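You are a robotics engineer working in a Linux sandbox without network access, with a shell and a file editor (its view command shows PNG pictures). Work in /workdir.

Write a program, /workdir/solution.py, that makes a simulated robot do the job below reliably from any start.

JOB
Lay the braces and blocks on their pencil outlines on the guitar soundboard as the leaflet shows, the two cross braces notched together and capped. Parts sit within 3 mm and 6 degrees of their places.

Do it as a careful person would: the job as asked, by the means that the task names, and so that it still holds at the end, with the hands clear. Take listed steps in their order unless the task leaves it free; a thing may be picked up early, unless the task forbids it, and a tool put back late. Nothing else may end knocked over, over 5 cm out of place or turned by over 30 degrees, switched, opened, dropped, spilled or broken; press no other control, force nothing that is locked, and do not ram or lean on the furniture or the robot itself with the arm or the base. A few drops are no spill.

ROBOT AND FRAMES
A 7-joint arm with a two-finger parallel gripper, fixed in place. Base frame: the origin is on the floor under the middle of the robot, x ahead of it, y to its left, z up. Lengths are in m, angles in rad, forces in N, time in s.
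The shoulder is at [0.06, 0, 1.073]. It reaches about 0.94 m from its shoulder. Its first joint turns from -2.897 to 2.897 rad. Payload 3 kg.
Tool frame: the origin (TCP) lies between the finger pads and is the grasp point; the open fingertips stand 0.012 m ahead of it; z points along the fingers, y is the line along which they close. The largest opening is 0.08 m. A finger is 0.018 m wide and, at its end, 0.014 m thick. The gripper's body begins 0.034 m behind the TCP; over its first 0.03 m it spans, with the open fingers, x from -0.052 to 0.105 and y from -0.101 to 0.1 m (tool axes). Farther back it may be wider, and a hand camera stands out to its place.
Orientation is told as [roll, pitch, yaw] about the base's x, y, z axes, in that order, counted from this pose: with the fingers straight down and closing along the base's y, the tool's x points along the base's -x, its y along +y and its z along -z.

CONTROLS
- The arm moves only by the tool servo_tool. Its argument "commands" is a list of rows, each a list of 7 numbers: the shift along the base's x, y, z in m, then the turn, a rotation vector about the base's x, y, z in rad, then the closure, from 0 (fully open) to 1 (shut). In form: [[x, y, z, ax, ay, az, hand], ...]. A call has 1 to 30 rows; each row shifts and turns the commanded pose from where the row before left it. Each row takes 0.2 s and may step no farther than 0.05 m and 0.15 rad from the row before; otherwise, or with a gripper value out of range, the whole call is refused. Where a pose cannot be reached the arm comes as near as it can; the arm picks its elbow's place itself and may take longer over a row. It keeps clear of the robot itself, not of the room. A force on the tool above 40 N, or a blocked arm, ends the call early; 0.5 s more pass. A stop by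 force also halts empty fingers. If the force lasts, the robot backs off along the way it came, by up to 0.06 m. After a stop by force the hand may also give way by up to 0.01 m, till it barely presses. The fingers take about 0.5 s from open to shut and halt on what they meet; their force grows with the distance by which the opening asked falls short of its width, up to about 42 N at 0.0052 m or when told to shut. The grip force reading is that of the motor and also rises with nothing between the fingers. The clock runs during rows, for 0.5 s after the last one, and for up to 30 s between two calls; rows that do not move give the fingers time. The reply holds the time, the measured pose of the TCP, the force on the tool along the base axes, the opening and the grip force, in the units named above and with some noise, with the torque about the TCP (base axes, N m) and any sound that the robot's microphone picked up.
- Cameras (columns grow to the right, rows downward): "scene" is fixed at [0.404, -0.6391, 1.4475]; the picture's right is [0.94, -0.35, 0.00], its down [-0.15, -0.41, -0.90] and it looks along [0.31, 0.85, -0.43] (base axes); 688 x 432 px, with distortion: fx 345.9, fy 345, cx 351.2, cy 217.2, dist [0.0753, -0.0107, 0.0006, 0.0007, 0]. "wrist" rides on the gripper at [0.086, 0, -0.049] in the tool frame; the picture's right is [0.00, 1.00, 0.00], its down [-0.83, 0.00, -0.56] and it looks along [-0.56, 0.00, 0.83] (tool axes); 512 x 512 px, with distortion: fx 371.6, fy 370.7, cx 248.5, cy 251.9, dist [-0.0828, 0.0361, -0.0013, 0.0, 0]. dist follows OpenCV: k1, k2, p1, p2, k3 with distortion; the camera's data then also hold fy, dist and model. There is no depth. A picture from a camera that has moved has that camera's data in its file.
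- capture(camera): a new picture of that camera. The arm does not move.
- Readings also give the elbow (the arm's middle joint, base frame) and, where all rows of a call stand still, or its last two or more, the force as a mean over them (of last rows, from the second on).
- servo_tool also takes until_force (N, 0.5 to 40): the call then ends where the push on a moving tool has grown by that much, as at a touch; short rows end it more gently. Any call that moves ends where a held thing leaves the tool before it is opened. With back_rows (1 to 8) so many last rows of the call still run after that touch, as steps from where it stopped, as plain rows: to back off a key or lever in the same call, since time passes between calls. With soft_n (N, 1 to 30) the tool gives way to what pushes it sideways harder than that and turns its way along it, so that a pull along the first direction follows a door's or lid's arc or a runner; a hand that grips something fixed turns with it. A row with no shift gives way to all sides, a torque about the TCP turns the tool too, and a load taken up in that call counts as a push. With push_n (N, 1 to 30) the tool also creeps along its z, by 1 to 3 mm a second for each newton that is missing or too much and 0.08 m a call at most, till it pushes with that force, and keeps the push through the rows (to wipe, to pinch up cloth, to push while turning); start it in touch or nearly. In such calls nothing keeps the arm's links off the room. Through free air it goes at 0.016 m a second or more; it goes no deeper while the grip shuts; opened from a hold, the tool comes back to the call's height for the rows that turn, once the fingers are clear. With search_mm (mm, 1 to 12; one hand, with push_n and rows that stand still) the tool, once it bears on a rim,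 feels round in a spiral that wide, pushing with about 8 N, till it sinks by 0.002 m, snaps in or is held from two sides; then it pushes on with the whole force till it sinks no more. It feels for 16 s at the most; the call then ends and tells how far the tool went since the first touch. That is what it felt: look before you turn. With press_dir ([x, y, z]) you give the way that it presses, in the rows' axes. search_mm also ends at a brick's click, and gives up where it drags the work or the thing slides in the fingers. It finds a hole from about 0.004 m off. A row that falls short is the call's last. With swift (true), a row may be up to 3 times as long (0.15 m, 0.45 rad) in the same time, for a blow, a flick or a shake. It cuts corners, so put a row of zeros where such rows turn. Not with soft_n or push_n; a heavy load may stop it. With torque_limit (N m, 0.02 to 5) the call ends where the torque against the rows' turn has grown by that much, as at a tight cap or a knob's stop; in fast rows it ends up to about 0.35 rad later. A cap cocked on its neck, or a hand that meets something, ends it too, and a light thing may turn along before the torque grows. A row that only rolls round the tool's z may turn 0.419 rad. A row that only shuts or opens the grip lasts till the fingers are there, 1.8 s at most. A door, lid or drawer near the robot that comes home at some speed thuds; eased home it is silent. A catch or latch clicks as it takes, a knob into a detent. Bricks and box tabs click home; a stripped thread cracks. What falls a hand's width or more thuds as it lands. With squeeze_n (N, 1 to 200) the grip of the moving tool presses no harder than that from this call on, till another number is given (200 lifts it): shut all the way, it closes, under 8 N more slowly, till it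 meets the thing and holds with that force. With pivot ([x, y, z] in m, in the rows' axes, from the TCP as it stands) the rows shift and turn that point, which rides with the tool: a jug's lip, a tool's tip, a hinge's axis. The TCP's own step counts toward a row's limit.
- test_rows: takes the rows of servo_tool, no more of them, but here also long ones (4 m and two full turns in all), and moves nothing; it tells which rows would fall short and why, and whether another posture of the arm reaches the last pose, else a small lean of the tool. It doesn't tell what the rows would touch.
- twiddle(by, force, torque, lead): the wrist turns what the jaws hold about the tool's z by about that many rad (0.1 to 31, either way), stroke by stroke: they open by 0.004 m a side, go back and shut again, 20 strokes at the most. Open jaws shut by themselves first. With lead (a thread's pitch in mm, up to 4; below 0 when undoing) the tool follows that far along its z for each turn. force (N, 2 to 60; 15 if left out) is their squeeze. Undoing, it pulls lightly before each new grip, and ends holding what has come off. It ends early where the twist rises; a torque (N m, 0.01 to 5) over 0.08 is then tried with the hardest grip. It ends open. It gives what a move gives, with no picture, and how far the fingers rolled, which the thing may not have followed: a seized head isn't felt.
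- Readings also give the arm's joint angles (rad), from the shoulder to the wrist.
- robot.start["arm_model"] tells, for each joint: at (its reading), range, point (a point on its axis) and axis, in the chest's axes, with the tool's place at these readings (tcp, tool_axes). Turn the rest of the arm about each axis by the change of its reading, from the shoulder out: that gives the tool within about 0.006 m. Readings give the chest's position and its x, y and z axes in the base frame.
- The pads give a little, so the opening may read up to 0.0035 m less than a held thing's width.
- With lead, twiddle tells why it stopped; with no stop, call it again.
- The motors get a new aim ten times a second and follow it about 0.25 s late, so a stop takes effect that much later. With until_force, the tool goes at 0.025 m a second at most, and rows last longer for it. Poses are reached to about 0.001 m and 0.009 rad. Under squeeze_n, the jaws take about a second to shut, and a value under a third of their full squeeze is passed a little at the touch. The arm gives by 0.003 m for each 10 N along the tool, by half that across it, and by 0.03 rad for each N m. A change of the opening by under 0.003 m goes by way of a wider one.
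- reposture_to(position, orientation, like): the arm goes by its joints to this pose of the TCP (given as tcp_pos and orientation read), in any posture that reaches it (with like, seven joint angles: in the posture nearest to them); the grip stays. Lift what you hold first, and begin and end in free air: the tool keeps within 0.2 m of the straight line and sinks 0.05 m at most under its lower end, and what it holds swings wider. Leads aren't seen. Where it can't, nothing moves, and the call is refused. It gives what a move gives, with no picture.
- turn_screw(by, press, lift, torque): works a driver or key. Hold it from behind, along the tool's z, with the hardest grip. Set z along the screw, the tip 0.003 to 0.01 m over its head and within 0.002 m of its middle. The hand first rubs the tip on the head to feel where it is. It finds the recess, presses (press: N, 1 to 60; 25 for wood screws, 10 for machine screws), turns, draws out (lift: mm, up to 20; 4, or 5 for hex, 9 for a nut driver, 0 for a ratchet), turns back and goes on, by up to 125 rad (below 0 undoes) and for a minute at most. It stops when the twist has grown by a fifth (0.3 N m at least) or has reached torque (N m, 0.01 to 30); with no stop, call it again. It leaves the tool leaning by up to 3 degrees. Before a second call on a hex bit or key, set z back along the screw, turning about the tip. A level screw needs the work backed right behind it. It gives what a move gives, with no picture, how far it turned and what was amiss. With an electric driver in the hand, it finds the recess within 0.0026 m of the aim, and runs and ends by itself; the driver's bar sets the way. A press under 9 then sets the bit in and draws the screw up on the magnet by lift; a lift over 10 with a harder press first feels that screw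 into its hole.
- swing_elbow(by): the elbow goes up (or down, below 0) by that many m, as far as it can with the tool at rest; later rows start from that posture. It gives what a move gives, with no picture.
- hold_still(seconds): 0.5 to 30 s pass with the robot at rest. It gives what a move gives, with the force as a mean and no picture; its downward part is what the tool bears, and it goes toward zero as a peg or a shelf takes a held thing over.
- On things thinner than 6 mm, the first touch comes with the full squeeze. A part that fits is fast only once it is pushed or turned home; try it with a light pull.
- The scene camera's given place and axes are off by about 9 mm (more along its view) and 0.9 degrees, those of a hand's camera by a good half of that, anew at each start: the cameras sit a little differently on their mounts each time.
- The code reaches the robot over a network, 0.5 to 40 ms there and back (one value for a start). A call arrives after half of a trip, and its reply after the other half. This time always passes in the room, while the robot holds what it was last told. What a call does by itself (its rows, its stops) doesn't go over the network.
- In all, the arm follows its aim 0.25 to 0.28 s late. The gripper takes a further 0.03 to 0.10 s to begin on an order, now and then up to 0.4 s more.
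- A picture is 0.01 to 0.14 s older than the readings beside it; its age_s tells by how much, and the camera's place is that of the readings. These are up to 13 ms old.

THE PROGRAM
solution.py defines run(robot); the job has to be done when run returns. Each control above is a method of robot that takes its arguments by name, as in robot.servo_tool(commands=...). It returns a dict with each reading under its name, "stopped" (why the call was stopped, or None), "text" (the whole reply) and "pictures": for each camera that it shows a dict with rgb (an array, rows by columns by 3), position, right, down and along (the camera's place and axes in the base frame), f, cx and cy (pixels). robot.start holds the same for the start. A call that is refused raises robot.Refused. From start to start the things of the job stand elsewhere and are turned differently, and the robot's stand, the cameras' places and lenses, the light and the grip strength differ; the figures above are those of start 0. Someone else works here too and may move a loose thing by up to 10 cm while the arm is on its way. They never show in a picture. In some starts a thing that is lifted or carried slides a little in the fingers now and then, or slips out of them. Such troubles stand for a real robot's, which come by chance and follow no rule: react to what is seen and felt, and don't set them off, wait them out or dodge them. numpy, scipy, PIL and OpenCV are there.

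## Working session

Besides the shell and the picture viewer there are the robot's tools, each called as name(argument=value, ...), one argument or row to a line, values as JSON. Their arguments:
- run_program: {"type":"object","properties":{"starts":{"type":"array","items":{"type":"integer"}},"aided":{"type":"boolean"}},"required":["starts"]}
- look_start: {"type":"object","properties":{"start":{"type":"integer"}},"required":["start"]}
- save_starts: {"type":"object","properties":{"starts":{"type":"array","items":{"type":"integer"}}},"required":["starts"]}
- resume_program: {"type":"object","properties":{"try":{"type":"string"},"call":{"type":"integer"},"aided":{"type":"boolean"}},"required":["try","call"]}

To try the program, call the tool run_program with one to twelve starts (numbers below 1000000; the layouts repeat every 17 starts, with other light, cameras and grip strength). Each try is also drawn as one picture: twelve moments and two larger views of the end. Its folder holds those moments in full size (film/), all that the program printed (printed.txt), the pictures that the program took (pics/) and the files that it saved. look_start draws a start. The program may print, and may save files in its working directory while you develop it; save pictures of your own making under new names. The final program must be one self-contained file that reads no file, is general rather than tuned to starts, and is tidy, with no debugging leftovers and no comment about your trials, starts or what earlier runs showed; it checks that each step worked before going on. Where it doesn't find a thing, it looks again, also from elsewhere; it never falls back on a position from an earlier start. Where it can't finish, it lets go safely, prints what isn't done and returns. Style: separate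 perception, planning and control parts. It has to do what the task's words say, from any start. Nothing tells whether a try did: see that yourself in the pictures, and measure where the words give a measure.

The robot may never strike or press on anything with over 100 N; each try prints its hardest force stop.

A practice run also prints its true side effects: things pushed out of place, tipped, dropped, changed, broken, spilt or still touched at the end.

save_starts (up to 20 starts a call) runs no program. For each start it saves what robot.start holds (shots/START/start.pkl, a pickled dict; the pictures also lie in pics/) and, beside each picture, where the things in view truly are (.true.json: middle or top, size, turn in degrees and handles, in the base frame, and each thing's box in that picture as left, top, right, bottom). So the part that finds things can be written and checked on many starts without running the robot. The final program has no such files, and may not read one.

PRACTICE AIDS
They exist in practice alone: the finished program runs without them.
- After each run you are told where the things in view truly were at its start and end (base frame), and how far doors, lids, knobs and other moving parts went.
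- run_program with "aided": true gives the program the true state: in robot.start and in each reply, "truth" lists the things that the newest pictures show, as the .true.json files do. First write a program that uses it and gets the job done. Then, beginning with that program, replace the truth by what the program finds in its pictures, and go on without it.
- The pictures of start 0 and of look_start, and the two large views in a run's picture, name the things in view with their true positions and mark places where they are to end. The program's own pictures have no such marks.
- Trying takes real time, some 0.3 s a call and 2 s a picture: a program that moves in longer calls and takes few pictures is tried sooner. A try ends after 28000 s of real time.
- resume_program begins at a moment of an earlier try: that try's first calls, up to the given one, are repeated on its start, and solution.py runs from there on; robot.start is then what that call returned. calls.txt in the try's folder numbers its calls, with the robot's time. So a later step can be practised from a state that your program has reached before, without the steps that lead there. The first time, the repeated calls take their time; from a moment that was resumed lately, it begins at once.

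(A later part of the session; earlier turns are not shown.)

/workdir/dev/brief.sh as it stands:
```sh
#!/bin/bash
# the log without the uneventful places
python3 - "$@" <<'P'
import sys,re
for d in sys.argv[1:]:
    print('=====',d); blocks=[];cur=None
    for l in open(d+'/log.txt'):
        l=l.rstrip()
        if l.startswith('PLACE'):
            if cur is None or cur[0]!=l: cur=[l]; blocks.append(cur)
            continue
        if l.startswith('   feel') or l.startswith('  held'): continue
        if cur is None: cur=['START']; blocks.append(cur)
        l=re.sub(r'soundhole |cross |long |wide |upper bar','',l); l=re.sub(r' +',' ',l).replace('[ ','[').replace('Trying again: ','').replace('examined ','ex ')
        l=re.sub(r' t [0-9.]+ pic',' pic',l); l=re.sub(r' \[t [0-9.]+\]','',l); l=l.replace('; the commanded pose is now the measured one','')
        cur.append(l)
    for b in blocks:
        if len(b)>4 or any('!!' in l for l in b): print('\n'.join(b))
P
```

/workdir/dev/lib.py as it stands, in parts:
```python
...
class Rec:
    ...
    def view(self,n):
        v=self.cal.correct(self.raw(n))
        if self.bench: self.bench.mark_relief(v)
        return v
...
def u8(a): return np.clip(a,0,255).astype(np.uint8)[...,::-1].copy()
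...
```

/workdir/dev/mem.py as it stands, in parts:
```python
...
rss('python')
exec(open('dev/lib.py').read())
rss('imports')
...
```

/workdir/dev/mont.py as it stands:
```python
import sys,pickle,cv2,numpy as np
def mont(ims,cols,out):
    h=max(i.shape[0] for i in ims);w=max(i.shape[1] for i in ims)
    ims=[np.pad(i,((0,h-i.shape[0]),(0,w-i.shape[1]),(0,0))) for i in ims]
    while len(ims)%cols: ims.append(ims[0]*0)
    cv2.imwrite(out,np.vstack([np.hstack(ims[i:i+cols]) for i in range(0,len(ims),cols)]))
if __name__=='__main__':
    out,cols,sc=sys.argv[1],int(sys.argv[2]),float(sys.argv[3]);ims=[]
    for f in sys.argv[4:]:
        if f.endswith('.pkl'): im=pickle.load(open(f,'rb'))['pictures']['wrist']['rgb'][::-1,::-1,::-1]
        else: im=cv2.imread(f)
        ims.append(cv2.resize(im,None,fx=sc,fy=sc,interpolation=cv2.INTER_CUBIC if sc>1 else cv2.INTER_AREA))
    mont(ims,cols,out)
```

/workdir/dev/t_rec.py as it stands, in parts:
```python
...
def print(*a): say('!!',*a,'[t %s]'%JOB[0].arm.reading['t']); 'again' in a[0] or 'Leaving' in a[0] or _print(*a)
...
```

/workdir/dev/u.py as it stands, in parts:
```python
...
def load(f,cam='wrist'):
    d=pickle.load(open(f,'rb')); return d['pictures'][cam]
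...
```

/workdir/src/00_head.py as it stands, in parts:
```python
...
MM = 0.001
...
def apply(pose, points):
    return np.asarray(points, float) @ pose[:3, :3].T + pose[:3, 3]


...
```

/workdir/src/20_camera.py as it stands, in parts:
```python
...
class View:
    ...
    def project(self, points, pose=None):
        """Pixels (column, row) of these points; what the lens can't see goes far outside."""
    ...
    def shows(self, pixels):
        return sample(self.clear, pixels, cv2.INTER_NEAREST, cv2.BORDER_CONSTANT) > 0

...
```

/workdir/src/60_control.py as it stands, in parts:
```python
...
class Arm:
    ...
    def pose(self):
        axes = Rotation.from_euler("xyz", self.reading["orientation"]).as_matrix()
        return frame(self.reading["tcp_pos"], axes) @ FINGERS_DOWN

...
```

```bash
cd /workdir && dev/brief.sh runs/018_start47 runs/018_start41 | cut -c1-150
```

```text
===== runs/018_start47
PLACE 3 soundhole strip
 ex strip [-37.4 368.7 -1. ] yaw -171.1 tilt 0.0 fit 0.76 err [-0.2 0.1 0.1] 0 pic 49
 take strip [-0. 0. 13.] lean 0/0 open 0.022 cost 0.2 to [52. 90. 0.]
 TESTDROP at [52. 90. 44.]
search_near ['strip [52.6 89.9 3. ] yaw 89.7 tilt 0.3']
!! test drop.
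review changed []
 ex strip [52.7 89.7 3. ] yaw 89.9 tilt 0.0 fit 0.82 err [0.3 -0.2 0.1] 0 pic 64
PLACE 7 lap cap
 ex lap cap [-18.3 325.1 -1.5] yaw -171.6 tilt 0.0 fit 0.33 err [0.1 -0.3 0.6] 0 pic 88
 take lap cap [-0. 0. 14.2] lean 0/0 open 0.019 cost 0.8 to [0. 0. 15.]
 TESTDROP at [-17. 315. 36.]
search_near ['lap cap [-17.3 315. -9.7] yaw -173.2 tilt 0.0']
!! test drop.
review changed []
 ex lap cap [-17. 315.4 -9.5] yaw -173.2 tilt 0.0 fit 0.65 err [-0.2 0.7 0.6] 0 pic 103
 take lap cap [-0. -0. 14.2] lean 0/0 open 0.048 cost 3.7 to [0. 0. 15.]
 ex lap cap [-0.5 0.4 17.5] yaw 138.1 tilt 0.0 fit 0.69 err [-0.4 0. 0.6] 0 pic 107
PLACE 8 thick upper bar
!! Leaving out a view: the arm makes no headway.
!! Leaving out a view: the arm makes no headway.
 poor fit 0.09 pic 108
search_near ['thick [58.3 -424.5 -3.9] yaw 180.0 tilt 0.1']
!! the thick isn't where it was seen.
 ex thick [58.3 -424.4 -4. ] yaw 180.0 tilt 0.0 fit 0.52 err [-0.1 0.2 0.1] 0 pic 116
 take thick [-0. 0. 19.5] lean 0/0 open 0.022 cost 0.8 to [0. 123. 0.]
 ex thick [0.1 122.8 8. ] yaw 179.9 tilt 0.0 fit 0.54 err [-0.3 0.2 0.1] 0 pic 120
PLACE 9 long tone bar
 ex tone bar [58. -340.6 -6. ] yaw 180.0 tilt 0.0 fit 0.56 err [-0.5 0.5 0.1] 0 pic 123
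 take tone bar [-0. 0. 13.9] lean 0/0 open 0.018 cost 0.1 to [11. -115. 0.]
 TESTDROP at [14. -127. 46.]
search_near []
!! test drop.
review changed []
 ex tone bar [-66.2 -565.7 -18. ] yaw -173.1 tilt 0.0 fit 0.54 err [0.2 0.2 0.1] 0 pic 138
 take tone bar [-0. 0. 13.9] lean 0/0 open 0.018 cost 0.1 to [11. -115. 0.]
 ex tone bar [10.8 -114. 6. ] yaw 167.7 tilt 0.0 fit 0.44 err [0.3 0.8 0.1] 0 pic 142
PLACE 10 long tone bar
survey 16 parts
 ex tone bar [14.6 -128.6 6. ] yaw 168.2 tilt 0.0 fit 0.59 err [0.2 0.1 0.1] 0 pic 169
 take tone bar [-82.1 0. 19.5] lean 10/10 open 0.018 cost 9.1 to [69. 483. -12.]
!! the fingers didn't shut on the tone bar.
 ex tone bar [14.4 -128.5 6. ] yaw 168.2 tilt 0.0 fit 0.63 err [0. 0.1 0.1] 0 pic 173
 take tone bar [-82.1 0. 19.5] lean 10/10 open 0.018 cost 9.1 to [69. 483. -12.]
!! the fingers didn't shut on the tone bar.
 ex tone bar [14.4 -128.7 6. ] yaw 168.3 tilt 0.0 fit 0.64 err [0.2 -0.1 0.1] 0 pic 177
 take tone bar [-82.1 0. 19.5] lean 10/10 open 0.018 cost 9.1 to [69. 483. -12.]
!! the fingers didn't shut on the tone bar.
 ex tone bar [14.2 -128.8 6. ] yaw 168.3 tilt 0.0 fit 0.64 err [0.1 -0.2 0.1] 0 pic 181
 take tone bar [-82.1 0. 19.5] lean 10/10 open 0.018 cost 9.1 to [69. 483. -12.]
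!! the fingers didn't shut on the tone bar.
 ex tone bar [14.1 -128.5 6. ] yaw 168.1 tilt 0.0 fit 0.53 err [-0.2 -0.1 0.1] 0 pic 185
 take tone bar [-82.1 0. 19.5] lean 10/10 open 0.018 cost 9.1 to [69. 483. -12.]
!! the fingers didn't shut on the tone bar.
 ex tone bar [14. -129. 6.] yaw 168.0 tilt 0.0 fit 0.58 err [0.1 -0.5 0.1] 0 pic 189
 take tone bar [-82.1 0. 19.5] lean 10/10 open 0.018 cost 9.1 to [69. 483. -12.]
!! the fingers didn't shut on the tone bar.
 ex tone bar [13.8 -128.9 6. ] yaw 168.1 tilt 0.0 fit 0.65 err [-0.1 -0.6 0.1] 0 pic 193
 take tone bar [-82.1 0. 19.5] lean 10/10 open 0.018 cost 9.1 to [69. 483. -12.]
!! the fingers didn't shut on the tone bar.
 ex tone bar [13.9 -128.7 6. ] yaw 168.2 tilt 0.0 fit 0.58 err [-0.2 -0.4 0.1] 0 pic 197
 take tone bar [-82.1 0. 19.5] lean 10/10 open 0.018 cost 9.1 to [69. 483. -12.]
!! the fingers didn't shut on the tone bar.
 ex tone bar [14. -128.6 6. ] yaw 168.2 tilt 0.0 fit 0.64 err [-0.2 -0.3 0.1] 0 pic 201
 take tone bar [-82.1 0. 19.5] lean 10/10 open 0.018 cost 9.1 to [69. 483. -12.]
!! the fingers didn't shut on the tone bar.
 ex tone bar [13.7 -128.8 6. ] yaw 168.2 tilt 0.0 fit 0.62 err [-0.2 -0.6 0.1] 0 pic 205
 take tone bar [-82.1 0. 19.5] lean 10/10 open 0.018 cost 9.1 to [69. 483. -12.]
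!! the fingers didn't shut on the tone bar.
 ex tone bar [13.8 -128.8 6. ] yaw 168.2 tilt 0.0 fit 0.60 err [-0.2 -0.5 0.1] 0 pic 209
 take tone bar [-82.1 0. 19.5] lean 10/10 open 0.018 cost 9.1 to [69. 483. -12.]
!! the fingers didn't shut on the tone bar.
 ex tone bar [13. -130.5 6. ] yaw 168.6 tilt 0.0 fit 0.55 err [0.4 -0.3 0.1] 0 pic 213
 take tone bar [-74.1 0. 22.2] lean 20/20 open 0.018 cost 9.6 to [69. 483. -12.]
!! the fingers didn't shut on the tone bar.
 ex tone bar [13.1 -130.4 6. ] yaw 168.5 tilt 0.0 fit 0.51 err [-0.5 -0.2 0.1] 0 pic 217
 take tone bar [-74.1 0. 22.2] lean 20/20 open 0.018 cost 9.6 to [69. 483. -12.]
!! the fingers didn't shut on the tone bar.
 ex tone bar [12.7 -130.7 5.1] yaw 168.5 tilt 0.5 fit 0.66 err [-0.6 -0.7 -0.7] 0 pic 221
 take tone bar [-84.1 0. 20.6] lean 20/20 open 0.018 cost 10.3 to [69. 483. -12.]
!! the fingers didn't shut on the tone bar.
 ex tone bar [12.7 -130.3 6. ] yaw 168.4 tilt 0.0 fit 0.58 err [0.1 -0.3 0.1] 0 pic 225
 take tone bar [-74.1 0. 22.2] lean 20/20 open 0.018 cost 9.6 to [69. 483. -12.]
!! the fingers didn't shut on the tone bar.
 ex tone bar [12. -130.8 6. ] yaw 168.2 tilt 0.0 fit 0.54 err [-0. -0.2 0.1] 0 pic 229
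 take tone bar [-74.1 0. 22.2] lean 20/20 open 0.018 cost 9.6 to [69. 483. -12.]
!! the fingers didn't shut on the tone bar.
 ex tone bar [11.4 -130.6 6. ] yaw 168.2 tilt 0.0 fit 0.57 err [0.4 -0.5 0.1] 0 pic 233
 take tone bar [-84.1 0. 20.6] lean 20/20 open 0.018 cost 10.3 to [69. 483. -12.]
!! the fingers didn't shut on the tone bar.
 ex tone bar [11.7 -130.5 6. ] yaw 168.2 tilt 0.0 fit 0.56 err [0.6 -0.2 0.1] 0 pic 237
 take tone bar [-74.1 0. 22.2] lean 20/20 open 0.018 cost 9.6 to [69. 483. -12.]
!! the fingers didn't shut on the tone bar.
 ex tone bar [11.6 -130.7 6. ] yaw 168.1 tilt 0.0 fit 0.61 err [0.6 -0.4 0.1] 0 pic 241
 take tone bar [-84.1 0. 20.6] lean 20/20 open 0.018 cost 10.3 to [69. 483. -12.]
!! the fingers didn't shut on the tone bar.
 ex tone bar [11.6 -130.8 6. ] yaw 168.1 tilt 0.0 fit 0.54 err [0.7 -0.5 0.1] 0 pic 245
 take tone bar [-74.1 0. 22.2] lean 20/20 open 0.018 cost 9.6 to [69. 483. -12.]
 STOP stopped in row 1: the force on the tool passed its limit at 40 N (the readings are from after the stop) 1897.6 [-0.8, 1.0, 0.0]
!! the fingers didn't shut on the tone bar.
 ex tone bar [8.3 -133.9 5.1] yaw 163.2 tilt 0.9 fit 0.70 err [-0.5 -0.1 -0.7] 0 pic 249
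 take tone bar [-90. 0. 14.2] lean 1/0 open 0.013 cost 8.9 to [69. 483. -12.]
 ex tone bar [68.5 483.2 -6. ] yaw 8.5 tilt 0.0 fit 0.57 err [0.1 -0. 0.1] 0 pic 253
 take tone bar [0. 0. 13.9] lean 0/0 open 0.018 cost 0.2 to [-17. -148. 0.]
 ex tone bar [-16.8 -148.2 5. ] yaw -15.1 tilt 0.4 fit 0.63 err [0.8 0.1 -0.9] 0 pic 257
PLACE 11 finger brace
 ex finger brace [122.6 -286.7 -7. ] yaw 0.1 tilt 0.0 fit 0.49 err [0.3 0.2 0.1] 0 pic 260
 take finger brace [0. 0. 13.5] lean 0/0 open 0.018 cost 0.0 to [98. -47. 0.]
 TESTDROP at [120. -258. 52.]
search_near ['finger brace [119. -257.8 -7.3] yaw -170.4 tilt 1.5']
!! test drop.
review changed ['tone bar']
PLACE 15 neck block
survey 17 parts
 ex neck block [-175.7 -402.9 12.5] yaw -147.5 tilt 20.8 fit 0.46 err [-0.2 0.5 -0.4] 21 pic 327
 take neck block [0. 0. 45.] lean 21/0 open 0.040 cost 0.7 to [0. 174. 0.]
 ex neck block [-0.4 174.6 28. ] yaw 180.0 tilt 0.0 fit 0.40 err [-0.2 0.6 0.1] 0 pic 331
PLACE 16 tail block
 ex tail block [-85. -501.7 -16. ] yaw -112.4 tilt 90.0 fit 0.63 err [-0.3 0.3 0.1] 90 pic 334
 take tail block [17. 11. 28.] lean 44/39 open 0.068 cost 7.6 to [10. 478. 17.]
search_near ['tail block [-86.9 -529.5 -16.5] yaw -149.4 tilt 90.5']
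!! the part slipped out of the fingers.
review changed []
 ex tail block [-87. -529.7 -16. ] yaw 120.5 tilt 90.0 fit 0.58 err [0.1 0.1 0.1] 90 pic 349
 take tail block [-0. 11. 11.] lean 44/39 open 0.068 cost 7.7 to [38. 485. 45.]
 TESTDROP at [-61. -243. 130.]
search_near []
!! test drop.
review changed []
survey 16 parts
!! no tail block is in sight.
survey 16 parts
!! no tail block is in sight.
survey 17 parts
 ex tail block [-55.6 -244.2 1.9] yaw -169.2 tilt 78.6 fit 0.49 err [-0. 0.7 0.1] 101 pic 433
 take tail block [0. 8. 51.] lean 33/39 open 0.068 cost 7.3 to [39. 479. -11.]
 ex tail block [39.2 480. 16. ] yaw -171.3 tilt 0.0 fit 0.45 err [-0.4 -0. 0.1] 180 pic 437
 take tail block [0. 0. 45.] lean 0/0 open 0.028 cost 0.1 to [0. -195. 0.]
 ex tail block [0. -194.8 28. ] yaw -179.3 tilt 0.0 fit 0.51 err None None pic 441
review changed []
!! All parts lie on their outlines.
===== runs/018_start41
PLACE 6 upper cross brace
 ex upper brace [4.3 388.8 -4.5] yaw -6.3 tilt 0.0 fit 0.63 err [0.4 0.4 1. ] 0 pic 70
 take upper brace [-0. 0. 18.1] lean 0/0 open 0.019 cost 0.8 to [-21. -19. 0.]
 TESTDROP at [0. 339. 56.]
search_near ['upper brace [5.7 351.3 -3.8] yaw -21.2 tilt 90.0']
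!! test drop.
review changed []
 ex upper brace [5.7 351.1 -4. ] yaw -21.3 tilt 96.6 fit 0.73 err [-0.1 -0.3 0.5] 95 pic 85
 ex neck block [-3.5 -508.8 4. ] yaw -114.6 tilt 0.0 fit 0.56 err [-0. 0.6 0.5] 0 pic 88
 take neck block [0. 0. 45.] lean 0/0 open 0.040 cost 0.2 to [121. 412. -12.]
 ex upper brace [6.1 350.7 -3.7] yaw -21.3 tilt 96.6 fit 0.72 err [0.5 -0.3 0.8] 95 pic 92
 ex neck block [120.4 412.9 16. ] yaw -179.7 tilt 0.0 fit 0.56 err [-0.3 0.4 0.5] 0 pic 95
 take upper brace [0. -11.9 7.5] lean 7/0 open 0.027 cost 1.3 to [129. 414. 47.]
 ex upper brace [122.5 415.9 47.3] yaw 65.5 tilt 91.9 fit 0.80 err [0. 0. 0.8] 90 pic 99
 take upper brace [45. 0. 12.5] lean 92/8 open 0.050 cost 1.0 to [31. 337. -9.]
!! the arm makes no headway.
 ex upper brace [-82.7 23.7 15.1] yaw -152.7 tilt 7.4 fit 0.73 err [0.2 0.3 -0.4] 7 pic 103
 take upper brace [-0. 0. 18.1] lean 7/0 open 0.019 cost 0.7 to [-21. -19. 0.]
 ex upper brace [-21. -19. 7.5] yaw -138.2 tilt 0.0 fit 0.68 err [0.1 -0.5 1. ] 0 pic 107
PLACE 8 thick upper bar
 ex thick [57.9 -424.6 -4. ] yaw 180.0 tilt 0.0 fit 0.61 err [0.1 -0.4 0.5] 0 pic 117
 take thick [-0. 0. 19.5] lean 0/0 open 0.022 cost 0.8 to [0. 123. 0.]
 TESTDROP at [1. 122. 66.]
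search_near ['thick [1.9 121.4 7.7] yaw 179.9 tilt 0.0']
!! test drop.
review changed []
 ex thick [1.6 121.7 8. ] yaw 179.8 tilt 0.0 fit 0.67 err [-0.2 0.2 0.5] 0 pic 132
 take thick [-0. 0. 19.5] lean 0/0 open 0.022 cost 0.9 to [0. 123. 0.]
 ex thick [-0.1 123.1 8. ] yaw 179.7 tilt 0.0 fit 0.53 err [-0.3 -0.1 0.5] 0 pic 136
PLACE 10 long tone bar
 ex tone bar [-191. -349.6 -21. ] yaw 95.6 tilt 90.0 fit 0.59 err [-0.3 0.3 0.5] 90 pic 146
 ex neck block [120.5 412.4 16. ] yaw -179.7 tilt 0.0 fit 0.52 err [0.1 0.1 0.5] 0 pic 149
 take tone bar [0. -11.2 6. ] lean 0/0 open 0.024 cost 0.7 to [126. 410. 47.]
search_near ['tone bar [-195.6 -353. -21.6] yaw 100.1 tilt 90.0']
!! the part slipped out of the fingers.
review changed []
 ex tone bar [-195.8 -353. -21. ] yaw 100.1 tilt 90.0 fit 0.56 err [-0.2 0.4 0.5] 90 pic 164
 ex neck block [120.5 412.6 16. ] yaw -179.6 tilt 0.0 fit 0.56 err [-0. 0.2 0.5] 0 pic 167
 take tone bar [0. -11.2 6. ] lean 0/0 open 0.024 cost 0.7 to [126. 410. 47.]
 ex tone bar [120.5 412.3 46.7] yaw 65.0 tilt 92.3 fit 0.75 err [0.1 0. 0.2] 90 pic 171
 take tone bar [45. 0. 12.5] lean 92/8 open 0.050 cost 1.0 to [-56. -397. -9.]
!! the fingers didn't shut on the tone bar.
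!! Leaving out a view: the arm makes no headway.
 ex tone bar [122.6 416. 46.7] yaw 39.2 tilt 93.3 fit 0.71 err [0. 0.2 0.2] 90 pic 180
 take tone bar [-45. 0. 12.5] lean 93/8 open 0.050 cost 1.0 to [-59. 337. -9.]
 TESTDROP at [-38. 354. 81.]
search_near ['tone bar [9.2 362.5 -6.6] yaw -167.7 tilt 0.1']
!! test drop.
review changed []
 ex tone bar [8.9 362.6 -6. ] yaw -167.7 tilt 0.0 fit 0.69 err [0.1 0.2 0.5] 0 pic 195
 take tone bar [-0. 0. 13.9] lean 0/0 open 0.018 cost 0.1 to [-17. -148. 0.]
 ex tone bar [-16.5 -147.6 6. ] yaw 164.8 tilt 0.0 fit 0.60 err [0. 0.5 0.5] 0 pic 199
PLACE 11 finger brace
 ex finger brace [122.8 -286.5 -7. ] yaw 180.0 tilt 0.0 fit 0.65 err [-0.3 0.3 0.5] 0 pic 202
 take finger brace [-0. 0. 13.5] lean 0/0 open 0.018 cost 0.1 to [98. -46. 0.]
 ex finger brace [99.2 -46. 5. ] yaw -132.6 tilt 0.0 fit 0.60 err [0.4 1.1 0.5] 0 pic 206
 take finger brace [-0. 0. 13.5] lean 0/0 open 0.018 cost 0.1 to [98. -46. 0.]
 ex finger brace [98.3 -46.7 5. ] yaw -132.7 tilt 0.0 fit 0.61 err [0.2 -0. 0.5] 0 pic 210
PLACE 13 finger brace
 ex finger brace [-37. -287.2 -7. ] yaw 179.6 tilt 0.0 fit 0.60 err [-0.1 0.1 0.5] 0 pic 220
 take finger brace [-0. 0. 13.5] lean 0/0 open 0.018 cost 0.1 to [-67. -18. 0.]
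 TESTDROP at [-51. -161. 51.]
search_near ['finger brace [-52.3 -160.7 4.4] yaw 157.4 tilt 0.1']
!! test drop.
review changed []
 ex finger brace [-52.5 -160.8 5. ] yaw 157.3 tilt 0.0 fit 0.66 err [-0.2 -0.3 0.5] 0 pic 235
 DRAG finger brace [-52.5 -160.8 5. ] yaw 157.3 tilt 0.0 -> finger brace [-57.1 -171.9 5. ] yaw 157.3 tilt 0.0
 ex finger brace [-56.6 -171.7 4.5] yaw 157.5 tilt 0.6 fit 0.74 err [0.5 0.1 -0. ] 0 pic 239
 take finger brace [-0. 0. 13.5] lean 1/0 open 0.018 cost 0.2 to [-67. -18. 0.]
 ex finger brace [-66.7 -18.7 3.8] yaw 131.7 tilt 0.6 fit 0.73 err [0.5 0.5 -0.7] 0 pic 243
PLACE 15 neck block
 ex neck block [113.5 422.9 16. ] yaw -169.8 tilt 0.0 fit 0.57 err [0.7 0.6 0.5] 0 pic 253
 take neck block [0. 0. 45.] lean 0/0 open 0.040 cost 0.2 to [0. 174. 0.]
 TESTDROP at [4. 182. 72.]
search_near ['neck block [-203.5 580.3 13.4] yaw -134.8 tilt 50.4']
!! test drop.
review changed []
 poor fit 0.06 pic 268
search_near []
!! the neck block isn't where it was seen.
survey 16 parts
!! no neck block is in sight.
survey 17 parts
 ex neck block [3.7 181.8 28. ] yaw -179.5 tilt 0.0 fit 0.46 err [-0.1 0.3 0.5] 0 pic 321
 take neck block [0. 0. 45.] lean 0/0 open 0.040 cost 0.2 to [0. 174. 0.]
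 ex neck block [0.6 173.8 28. ] yaw 179.8 tilt 0.0 fit 0.47 err [0.4 0.4 0.5] 0 pic 325
PLACE 16 tail block
 ex tail block [-71.7 -508.1 4. ] yaw 112.2 tilt 0.0 fit 0.57 err [0.1 0. 0.5] 0 pic 328
 take tail block [0. 0. 45.] lean 0/0 open 0.028 cost 0.1 to [0. -195. 0.]
 TESTDROP at [-0. -206. 74.]
search_near ['tail block [96. 302.3 25.6] yaw -175.0 tilt 23.0']
!! test drop.
review changed []
 poor fit 0.12 pic 343
search_near ['tail block [-159.4 681.1 17.6] yaw -161.5 tilt 9.3']
!! the tail block isn't where it was seen.
 poor fit 0.05 pic 351
search_near []
!! the tail block isn't where it was seen.
survey 17 parts
 ex tail block [-16.2 -248.2 1.4] yaw 176.5 tilt 78.6 fit 0.57 err [0.1 0.4 -0.1] 101 pic 383
 take tail block [0. 11. 38.] lean 39/40 open 0.068 cost 6.3 to [-87. -427. -12.]
 ex tail block [-87.2 -427.2 16. ] yaw 179.1 tilt 0.0 fit 0.53 err [0. -0.6 0.5] 180 pic 387
 take tail block [0. 0. 45.] lean 0/0 open 0.028 cost 0.0 to [0. -195. 0.]
 ex tail block [1. -195.6 28. ] yaw -179.9 tilt 0.0 fit 0.51 err [0.3 -0.2 0.5] 180 pic 391
review changed ['tail block']
 ex tail block [0.8 -195.6 28. ] yaw 179.9 tilt 0.0 fit 0.48 err [0.1 -0.3 0.5] 180 pic 400
!! All parts lie on their outlines.
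```

```bash
cd /workdir && dev/brief.sh runs/018_start39 runs/018_start42 runs/018_start43 runs/018_start46 | grep -v "^review changed \[\]\|test drop\|^search_near" | sed 's/ err .* pic/ pic/; s/ open.*cost/ c/' | cut -c1-130; grep -h "slipped" -B3 -A3 runs/01[378]_*/log.txt | grep -E "take|search_near|held w" | cut -c1-140 | head -60
```

```text
===== runs/018_start39
PLACE 8 thick upper bar
 ex thick [111.4 -399.6 -4. ] yaw 159.9 tilt 0.0 fit 0.62 pic 84
 take thick [-0. 0. 19.5] lean 0/0 c 0.8 to [0. 123. 0.]
 TESTDROP at [39. -61. 64.]
 ex thick [43.4 -55.7 19.1] yaw 177.3 tilt 5.6 fit 0.73 pic 99
 take thick [-0. 0. 20.7] lean 6/0 c 1.3 to [0. 123. 0.]
 ex thick [0.1 122.9 8. ] yaw -179.9 tilt 0.0 fit 0.54 pic 103
PLACE 9 long tone bar
 ex tone bar [208.2 -212.3 -18. ] yaw 83.8 tilt 0.0 fit 0.67 pic 106
 take tone bar [-70. 0. 13.7] lean 0/0 c 5.0 to [2. 412. -12.]
 ex tone bar [57. -340.8 -6. ] yaw 179.9 tilt 0.0 fit 0.66 pic 110
 take tone bar [-0. 0. 13.9] lean 0/0 c 0.1 to [11. -115. 0.]
 TESTDROP at [21. -165. 46.]
review changed ['lower brace', 'upper brace']
PLACE 9 long tone bar
 ex tone bar [22.7 -156.9 3. ] yaw 170.3 tilt 90.0 fit 0.66 pic 131
 ex neck block [-129.7 -374.1 16. ] yaw 75.7 tilt 0.0 fit 0.54 pic 134
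 take tone bar [0. 11.2 6. ] lean 0/0 c 0.8 to [-128. -368. 47.]
 ex tone bar [-129.5 -373.7 46.6] yaw -14.4 tilt 92.8 fit 0.76 pic 138
 take tone bar [-45. 0. 12.5] lean 93/8 c 1.0 to [62. -398. -9.]
 ex tone bar [62.8 -398.8 -6. ] yaw -0.0 tilt 0.0 fit 0.67 pic 142
 take tone bar [0. 0. 13.9] lean 0/0 c 0.1 to [11. -115. 0.]
 ex tone bar [11.2 -114.4 6. ] yaw -12.2 tilt 0.0 fit 0.57 pic 146
PLACE 16 tail block
 ex tail block [-83.7 -505.1 4. ] yaw 39.2 tilt 0.0 fit 0.56 pic 191
 take tail block [0. 0. 45.] lean 0/0 c 0.1 to [0. -195. 0.]
 TESTDROP at [-74. -467. 61.]
 ex tail block [-89.8 -481.3 10. ] yaw -101.5 tilt 14.5 fit 0.53 pic 206
 take tail block [0. 0. 45.] lean 14/0 c 0.2 to [0. -195. 0.]
 ex tail block [1. -195.2 28. ] yaw 0.5 tilt 0.0 fit 0.47 pic 210
!! All parts lie on their outlines.
===== runs/018_start42
PLACE 0 wide flat brace
 ex flat brace [93.4 332.4 -1.5] yaw -176.8 tilt 0.0 fit 0.78 pic 28
 take flat brace [-0. 0. 13.] lean 0/0 c 1.2 to [-0. 146. 0.]
 TESTDROP at [-0. 147. 42.]
 ex flat brace [0.2 146.7 2.5] yaw -179.7 tilt 0.0 fit 0.68 pic 37
PLACE 9 long tone bar
 ex tone bar [57.8 -340.7 -6. ] yaw 179.9 tilt 0.0 fit 0.68 pic 96
 take tone bar [-0. 0. 13.9] lean 0/0 c 0.1 to [11. -115. 0.]
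 TESTDROP at [33. -219. 45.]
 ex tone bar [33.8 -218.1 3. ] yaw 173.3 tilt 0.0 fit 0.66 pic 111
 take tone bar [-0. 0. 16.3] lean 0/0 c 0.6 to [11. -115. 0.]
 ex tone bar [10.7 -114.5 5.2] yaw 167.7 tilt 1.0 fit 0.75 pic 115
PLACE 15 neck block
 ex neck block [-86.9 -467.7 12.5] yaw 49.5 tilt 20.0 fit 0.58 pic 153
 take neck block [0. 0. 45.] lean 20/0 c 0.8 to [0. 174. 0.]
!! the part slipped out of the fingers.
 poor fit 0.04 pic 168
!! the neck block isn't where it was seen.
 poor fit 0.03 pic 176
!! the neck block isn't where it was seen.
survey 17 parts
 ex neck block [-72.3 -263.7 6.3] yaw -128.4 tilt 85.1 fit 0.60 pic 208
 take neck block [-0. 17. 11.] lean 49/34 c 8.1 to [137. 444. 46.]
 ex neck block [137.6 430.9 16. ] yaw 3.4 tilt 0.0 fit 0.59 pic 212
 take neck block [0. 0. 45.] lean 16/16 c 2.0 to [0. 174. 0.]
 TESTDROP at [74. 311. 68.]
 ex neck block [75.4 311.4 16. ] yaw -179.7 tilt 0.0 fit 0.54 pic 227
 take neck block [0. 0. 45.] lean 0/0 c 0.2 to [0. 174. 0.]
 ex neck block [0.7 173.9 28. ] yaw 179.6 tilt 0.0 fit 0.48 pic 231
PLACE 16 tail block
 ex tail block [6.8 -515.7 4. ] yaw 110.7 tilt 0.0 fit 0.62 pic 234
 take tail block [0. 0. 45.] lean 0/0 c 0.2 to [-0. -195. 0.]
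!! the part slipped out of the fingers.
 ex tail block [-26. -494.2 -16. ] yaw 47.9 tilt 90.0 fit 0.65 pic 249
 take tail block [-17. 11. 28.] lean 44/39 c 7.7 to [165. 437. 17.]
 ex tail block [137.8 431.4 16. ] yaw -176.7 tilt 0.0 fit 0.53 pic 253
 take tail block [0. 0. 45.] lean 16/16 c 2.0 to [-0. -195. 0.]
 ex tail block [0.5 -194.9 28. ] yaw -179.3 tilt 0.0 fit 0.42 pic 257
review changed ['tail block']
 ex tail block [0.6 -195.1 28. ] yaw -179.8 tilt 0.0 fit 0.43 pic 266
!! All parts lie on their outlines.
===== runs/018_start43
PLACE 1 bridge plate
 ex bridge plate [79.4 264. -2. ] yaw -0.3 tilt 0.0 fit 0.69 pic 35
 take bridge plate [0. 0. 13.] lean 0/0 c 0.2 to [-0. -54. 0.]
 TESTDROP at [53. 159. 46.]
survey 16 parts
!! no bridge plate is in sight.
survey 17 parts
 ex bridge plate [53. 162.7 4.6] yaw -0.2 tilt 10.2 fit 0.63 pic 95
 take bridge plate [32.1 0. 14.5] lean 14/10 c 4.7 to [0. -50. 0.]
 ex bridge plate [0.6 -49.4 2. ] yaw 90.2 tilt 0.0 fit 0.69 pic 99
 take bridge plate [0. 0. 13.] lean 0/0 c 0.2 to [-0. -54. 0.]
!! the part slipped out of the fingers.
 ex bridge plate [-0.8 -52.2 2. ] yaw 65.7 tilt 0.0 fit 0.68 pic 114
 take bridge plate [0. 0. 13.] lean 0/0 c 0.1 to [-0. -54. 0.]
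 ex bridge plate [0.5 -53.9 2. ] yaw 0.0 tilt 0.0 fit 0.65 pic 118
PLACE 10 long tone bar
 ex tone bar [-177.7 -375.8 -18. ] yaw 86.7 tilt 0.0 fit 0.57 pic 177
 ex neck block [-91.7 -498.9 4. ] yaw 71.1 tilt 0.0 fit 0.60 pic 180
 take neck block [0. 0. 45.] lean 0/0 c 0.3 to [85. 407. -12.]
 ex tone bar [-177.8 -375.9 -18. ] yaw 86.7 tilt 0.0 fit 0.56 pic 184
 take tone bar [-94.1 0. 15.5] lean 20/20 c 8.6 to [55. 332. -12.]
 ex tone bar [54.4 332.4 -6. ] yaw -0.2 tilt 0.0 fit 0.61 pic 188
 take tone bar [-12.1 0. 22.6] lean 10/10 c 3.4 to [-17. -148. 0.]
 ex tone bar [-17.2 -148.2 6. ] yaw -15.0 tilt 0.0 fit 0.66 pic 192
PLACE 11 finger brace
 ex finger brace [122.2 -286.7 -7. ] yaw 179.9 tilt 0.0 fit 0.65 pic 195
 take finger brace [-0. 0. 13.5] lean 0/0 c 0.0 to [98. -47. 0.]
!! the finger brace has been moved.
 poor fit 0.00 pic 199
!! the finger brace isn't where it was seen.
 ex finger brace [42. -287. -7.] yaw -0.3 tilt 0.0 fit 0.58 pic 207
 take finger brace [-0. 0. 13.5] lean 0/0 c 0.3 to [98. -47. 0.]
 ex finger brace [97.6 -46.2 5. ] yaw -132.8 tilt 0.0 fit 0.49 pic 211
PLACE 16 tail block
 ex tail block [-74.6 -397. 16. ] yaw -106.1 tilt 0.0 fit 0.43 pic 242
 take tail block [0. 0. 45.] lean 0/0 c 0.2 to [0. -195. 0.]
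 TESTDROP at [-27. -268. 67.]
 ex tail block [-25.7 -267.5 16. ] yaw -152.5 tilt 0.0 fit 0.33 pic 257
 take tail block [0. 0. 45.] lean 0/0 c 0.1 to [0. -195. 0.]
 ex tail block [-0.2 -194.9 28. ] yaw -179.2 tilt 0.0 fit 0.44 pic 261
!! All parts lie on their outlines.
===== runs/018_start46
PLACE 1 bridge plate
 ex bridge plate [76.2 279.6 -2. ] yaw -2.1 tilt 0.0 fit 0.57 pic 35
 take bridge plate [0. 0. 13.] lean 0/0 c 0.2 to [0. -54. 0.]
 TESTDROP at [8. -26. 45.]
 ex bridge plate [8. -25.7 2. ] yaw -0.1 tilt 0.0 fit 0.51 pic 50
 take bridge plate [0. 0. 13.] lean 0/0 c 0.1 to [0. -54. 0.]
 ex bridge plate [0.4 -53.7 2. ] yaw -0.0 tilt 0.0 fit 0.73 pic 54
PLACE 2 short soundhole block
 ex short block [63.3 446.3 -7.5] yaw 148.2 tilt 0.0 fit 0.71 pic 57
 take short block [0. 0. 13.3] lean 0/0 c 0.2 to [0. 26. 0.]
 ex short block [1.6 26. 4.5] yaw -0.2 tilt 0.0 fit 0.65 pic 61
 take short block [0. 0. 13.3] lean 0/0 c 0.1 to [0. 26. 0.]
 ex short block [-0.3 25.7 4.5] yaw -0.2 tilt 0.0 fit 0.67 pic 65
PLACE 3 soundhole strip
 ex strip [-69.1 331.1 -1. ] yaw 177.9 tilt 0.0 fit 0.75 pic 68
 take strip [12.1 0. 14.5] lean 10/10 c 2.0 to [52. 90. 0.]
 TESTDROP at [-12. 199. 44.]
 ex strip [-139.1 333.7 -1. ] yaw 177.8 tilt 0.0 fit 0.82 pic 83
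 take strip [-0. 0. 13.] lean 0/0 c 0.2 to [52. 90. 0.]
 ex strip [51.7 89.7 3. ] yaw -90.2 tilt 0.0 fit 0.67 pic 87
PLACE 4 soundhole strip
 ex finger brace [-37.3 -286.7 -7. ] yaw 179.8 tilt 0.0 fit 0.60 pic 90
 ex finger brace [-117.4 -287.1 -7. ] yaw 179.7 tilt 0.0 fit 0.53 pic 93
 ex finger brace [42.4 -286.6 -7. ] yaw 179.6 tilt 0.0 fit 0.57 pic 96
 ex finger brace [122.4 -286.5 -7. ] yaw 180.0 tilt 0.0 fit 0.62 pic 99
survey 17 parts
 ex strip [-13. 243. -21.] yaw -174.4 tilt 0.0 fit 0.66 pic 126
 take strip [0. 9. 13.] lean 0/0 c 8.2 to [-118. -413. -12.]
 ex strip [-117.9 -412.9 -9. ] yaw 90.0 tilt 0.0 fit 0.72 pic 130
 take strip [-0. 0. 13.] lean 0/0 c 0.2 to [-52. 90. 0.]
 ex strip [-51.2 89.1 3. ] yaw -90.3 tilt 0.0 fit 0.64 pic 134
PLACE 9 long tone bar
 ex tone bar [-8.5 -328.1 -6. ] yaw -179.6 tilt 0.0 fit 0.65 pic 165
 take tone bar [-0. 0. 13.9] lean 0/0 c 0.1 to [11. -115. 0.]
 TESTDROP at [-4. -280. 46.]
review changed ['upper brace', 'thick ']
PLACE 16 tail block
 ex tail block [-180.5 -159.2 4. ] yaw 92.1 tilt 0.0 fit 0.47 pic 235
 take tail block [0. 0. 45.] lean 0/0 c 0.2 to [0. -195. 0.]
 ex tail block [0.1 -195.1 28. ] yaw -0.6 tilt 0.0 fit 0.49 pic 239
!! All parts lie on their outlines.
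  held w 8.9 f 21.4 [ 0.4  0.  13.2]
search_near ['soundhole strip [51.8 86.8  2.2] yaw 89.7 tilt 0.2']
  held w 30.8 f 21.0 [-0.4  0.  12.7]
search_near ['bridge plate [ 97.  274.1  -1.9] yaw 2.0 tilt 0.2']
  take bridge plate [ 0.  0. 13.] lean 0/0 open 0.044 cost 0.2 to [ -0. -54.   0.]
  held w 11.0 f 19.5 [ 0.4 -6.  12.6]
search_near ['long tone bar [-195.6 -353.   -21.6] yaw 100.1 tilt 90.0']
  held w 27.5 f 20.8 [ 0.3 -0.  45.7]
search_near ['neck block [116.6 260.9  11.6] yaw -7.2 tilt 70.0']
  held w 15.5 f 20.6 [-0.1 -0.  45.1]
search_near ['tail block [ -26.2 -494.3  -16.5] yaw 47.9 tilt 89.8']
  held w 31.3 f 18.4 [ 0.1 -0.  13.1]
search_near ['bridge plate [ -0.9 -51.8   1.4] yaw 65.5 tilt 0.2']
  held w 55.6 f 17.1 [ 4.5 28.  19.9]
search_near ['tail block [ -86.9 -529.5  -16.5] yaw -149.4 tilt 90.5']
```

```bash
cd /workdir && cat > dev/spot.py <<'E'
# spot.py run x y z(mm, board) first last [half]: crops of all pictures in that range that show the spot, with masks
exec(open('dev/lib.py').read())
run=sys.argv[1]; pt=np.array(list(map(float,sys.argv[2:5])))*MM; a,z=map(int,sys.argv[5:7]); half=float(sys.argv[7])*MM if len(sys.argv)>7 else 0.06
R=Rec(run); P=apply(R.board,pt); ims=[]
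for n in range(a,z):
    v=R.view(n); c=v.project(P[None])
    if not v.shows(c).all() or len(ims)>=12: continue
    c=c[0]; h=half*v.focal[0]/np.linalg.norm(v.pose[:3,3]-P); k=110/h
    M=np.array([[k,0,(h-c[0])*k],[0,k,(h-c[1])*k]])
    im=cv2.warpAffine(u8(255*(v.smooth/255)**0.7),M,(220,220),flags=cv2.INTER_CUBIC); cv2.putText(im,str(n),(3,14),0,0.5,(255,255,0))
    m=cv2.warpAffine(np.dstack([v.masks['dark'],v.masks['felt']//3,v.masks['spruce']]),M,(220,220))
    ims.append(np.vstack([im,m]))
while len(ims)%6: ims.append(np.zeros_like(ims[0]))
cv2.imwrite('v/spot.png',np.vstack([np.hstack(ims[i:i+6]) for i in range(0,len(ims),6)]))
E
python3 dev/spot.py runs/018_start40 -202 -358 -15 7 25; python3 - <<'E'
import pickle
r=pickle.load(open('/workdir/runs/018_start40/rec.pkl','rb'))
print([t for t in r['truth'] if 'tail' in t['name']])
print([(n,l['tag']) for n,l in enumerate(r['log']) if l['tag'].startswith('survey') and r['log'][n-1]['tag']!=l['tag']])
E
```

```text
[{'name': 'tail block', 'centre': [0.283, -0.37, 0.749], 'size': [0.016, 0.056, 0.056], 'yaw': 0.0, 'tilt': 102, 'foot_top_z': [0.731, 0.768]}]
[(7, 'survey'), (206, 'survey206'), (233, 'survey233'), (257, 'survey257'), (284, 'survey284'), (308, 'survey308'), (335, 'survey335'), (359, 'survey359'), (386, 'survey386'), (428, 'survey428'), (452, 'survey452'), (473, 'survey473'), (497, 'survey497')]
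```

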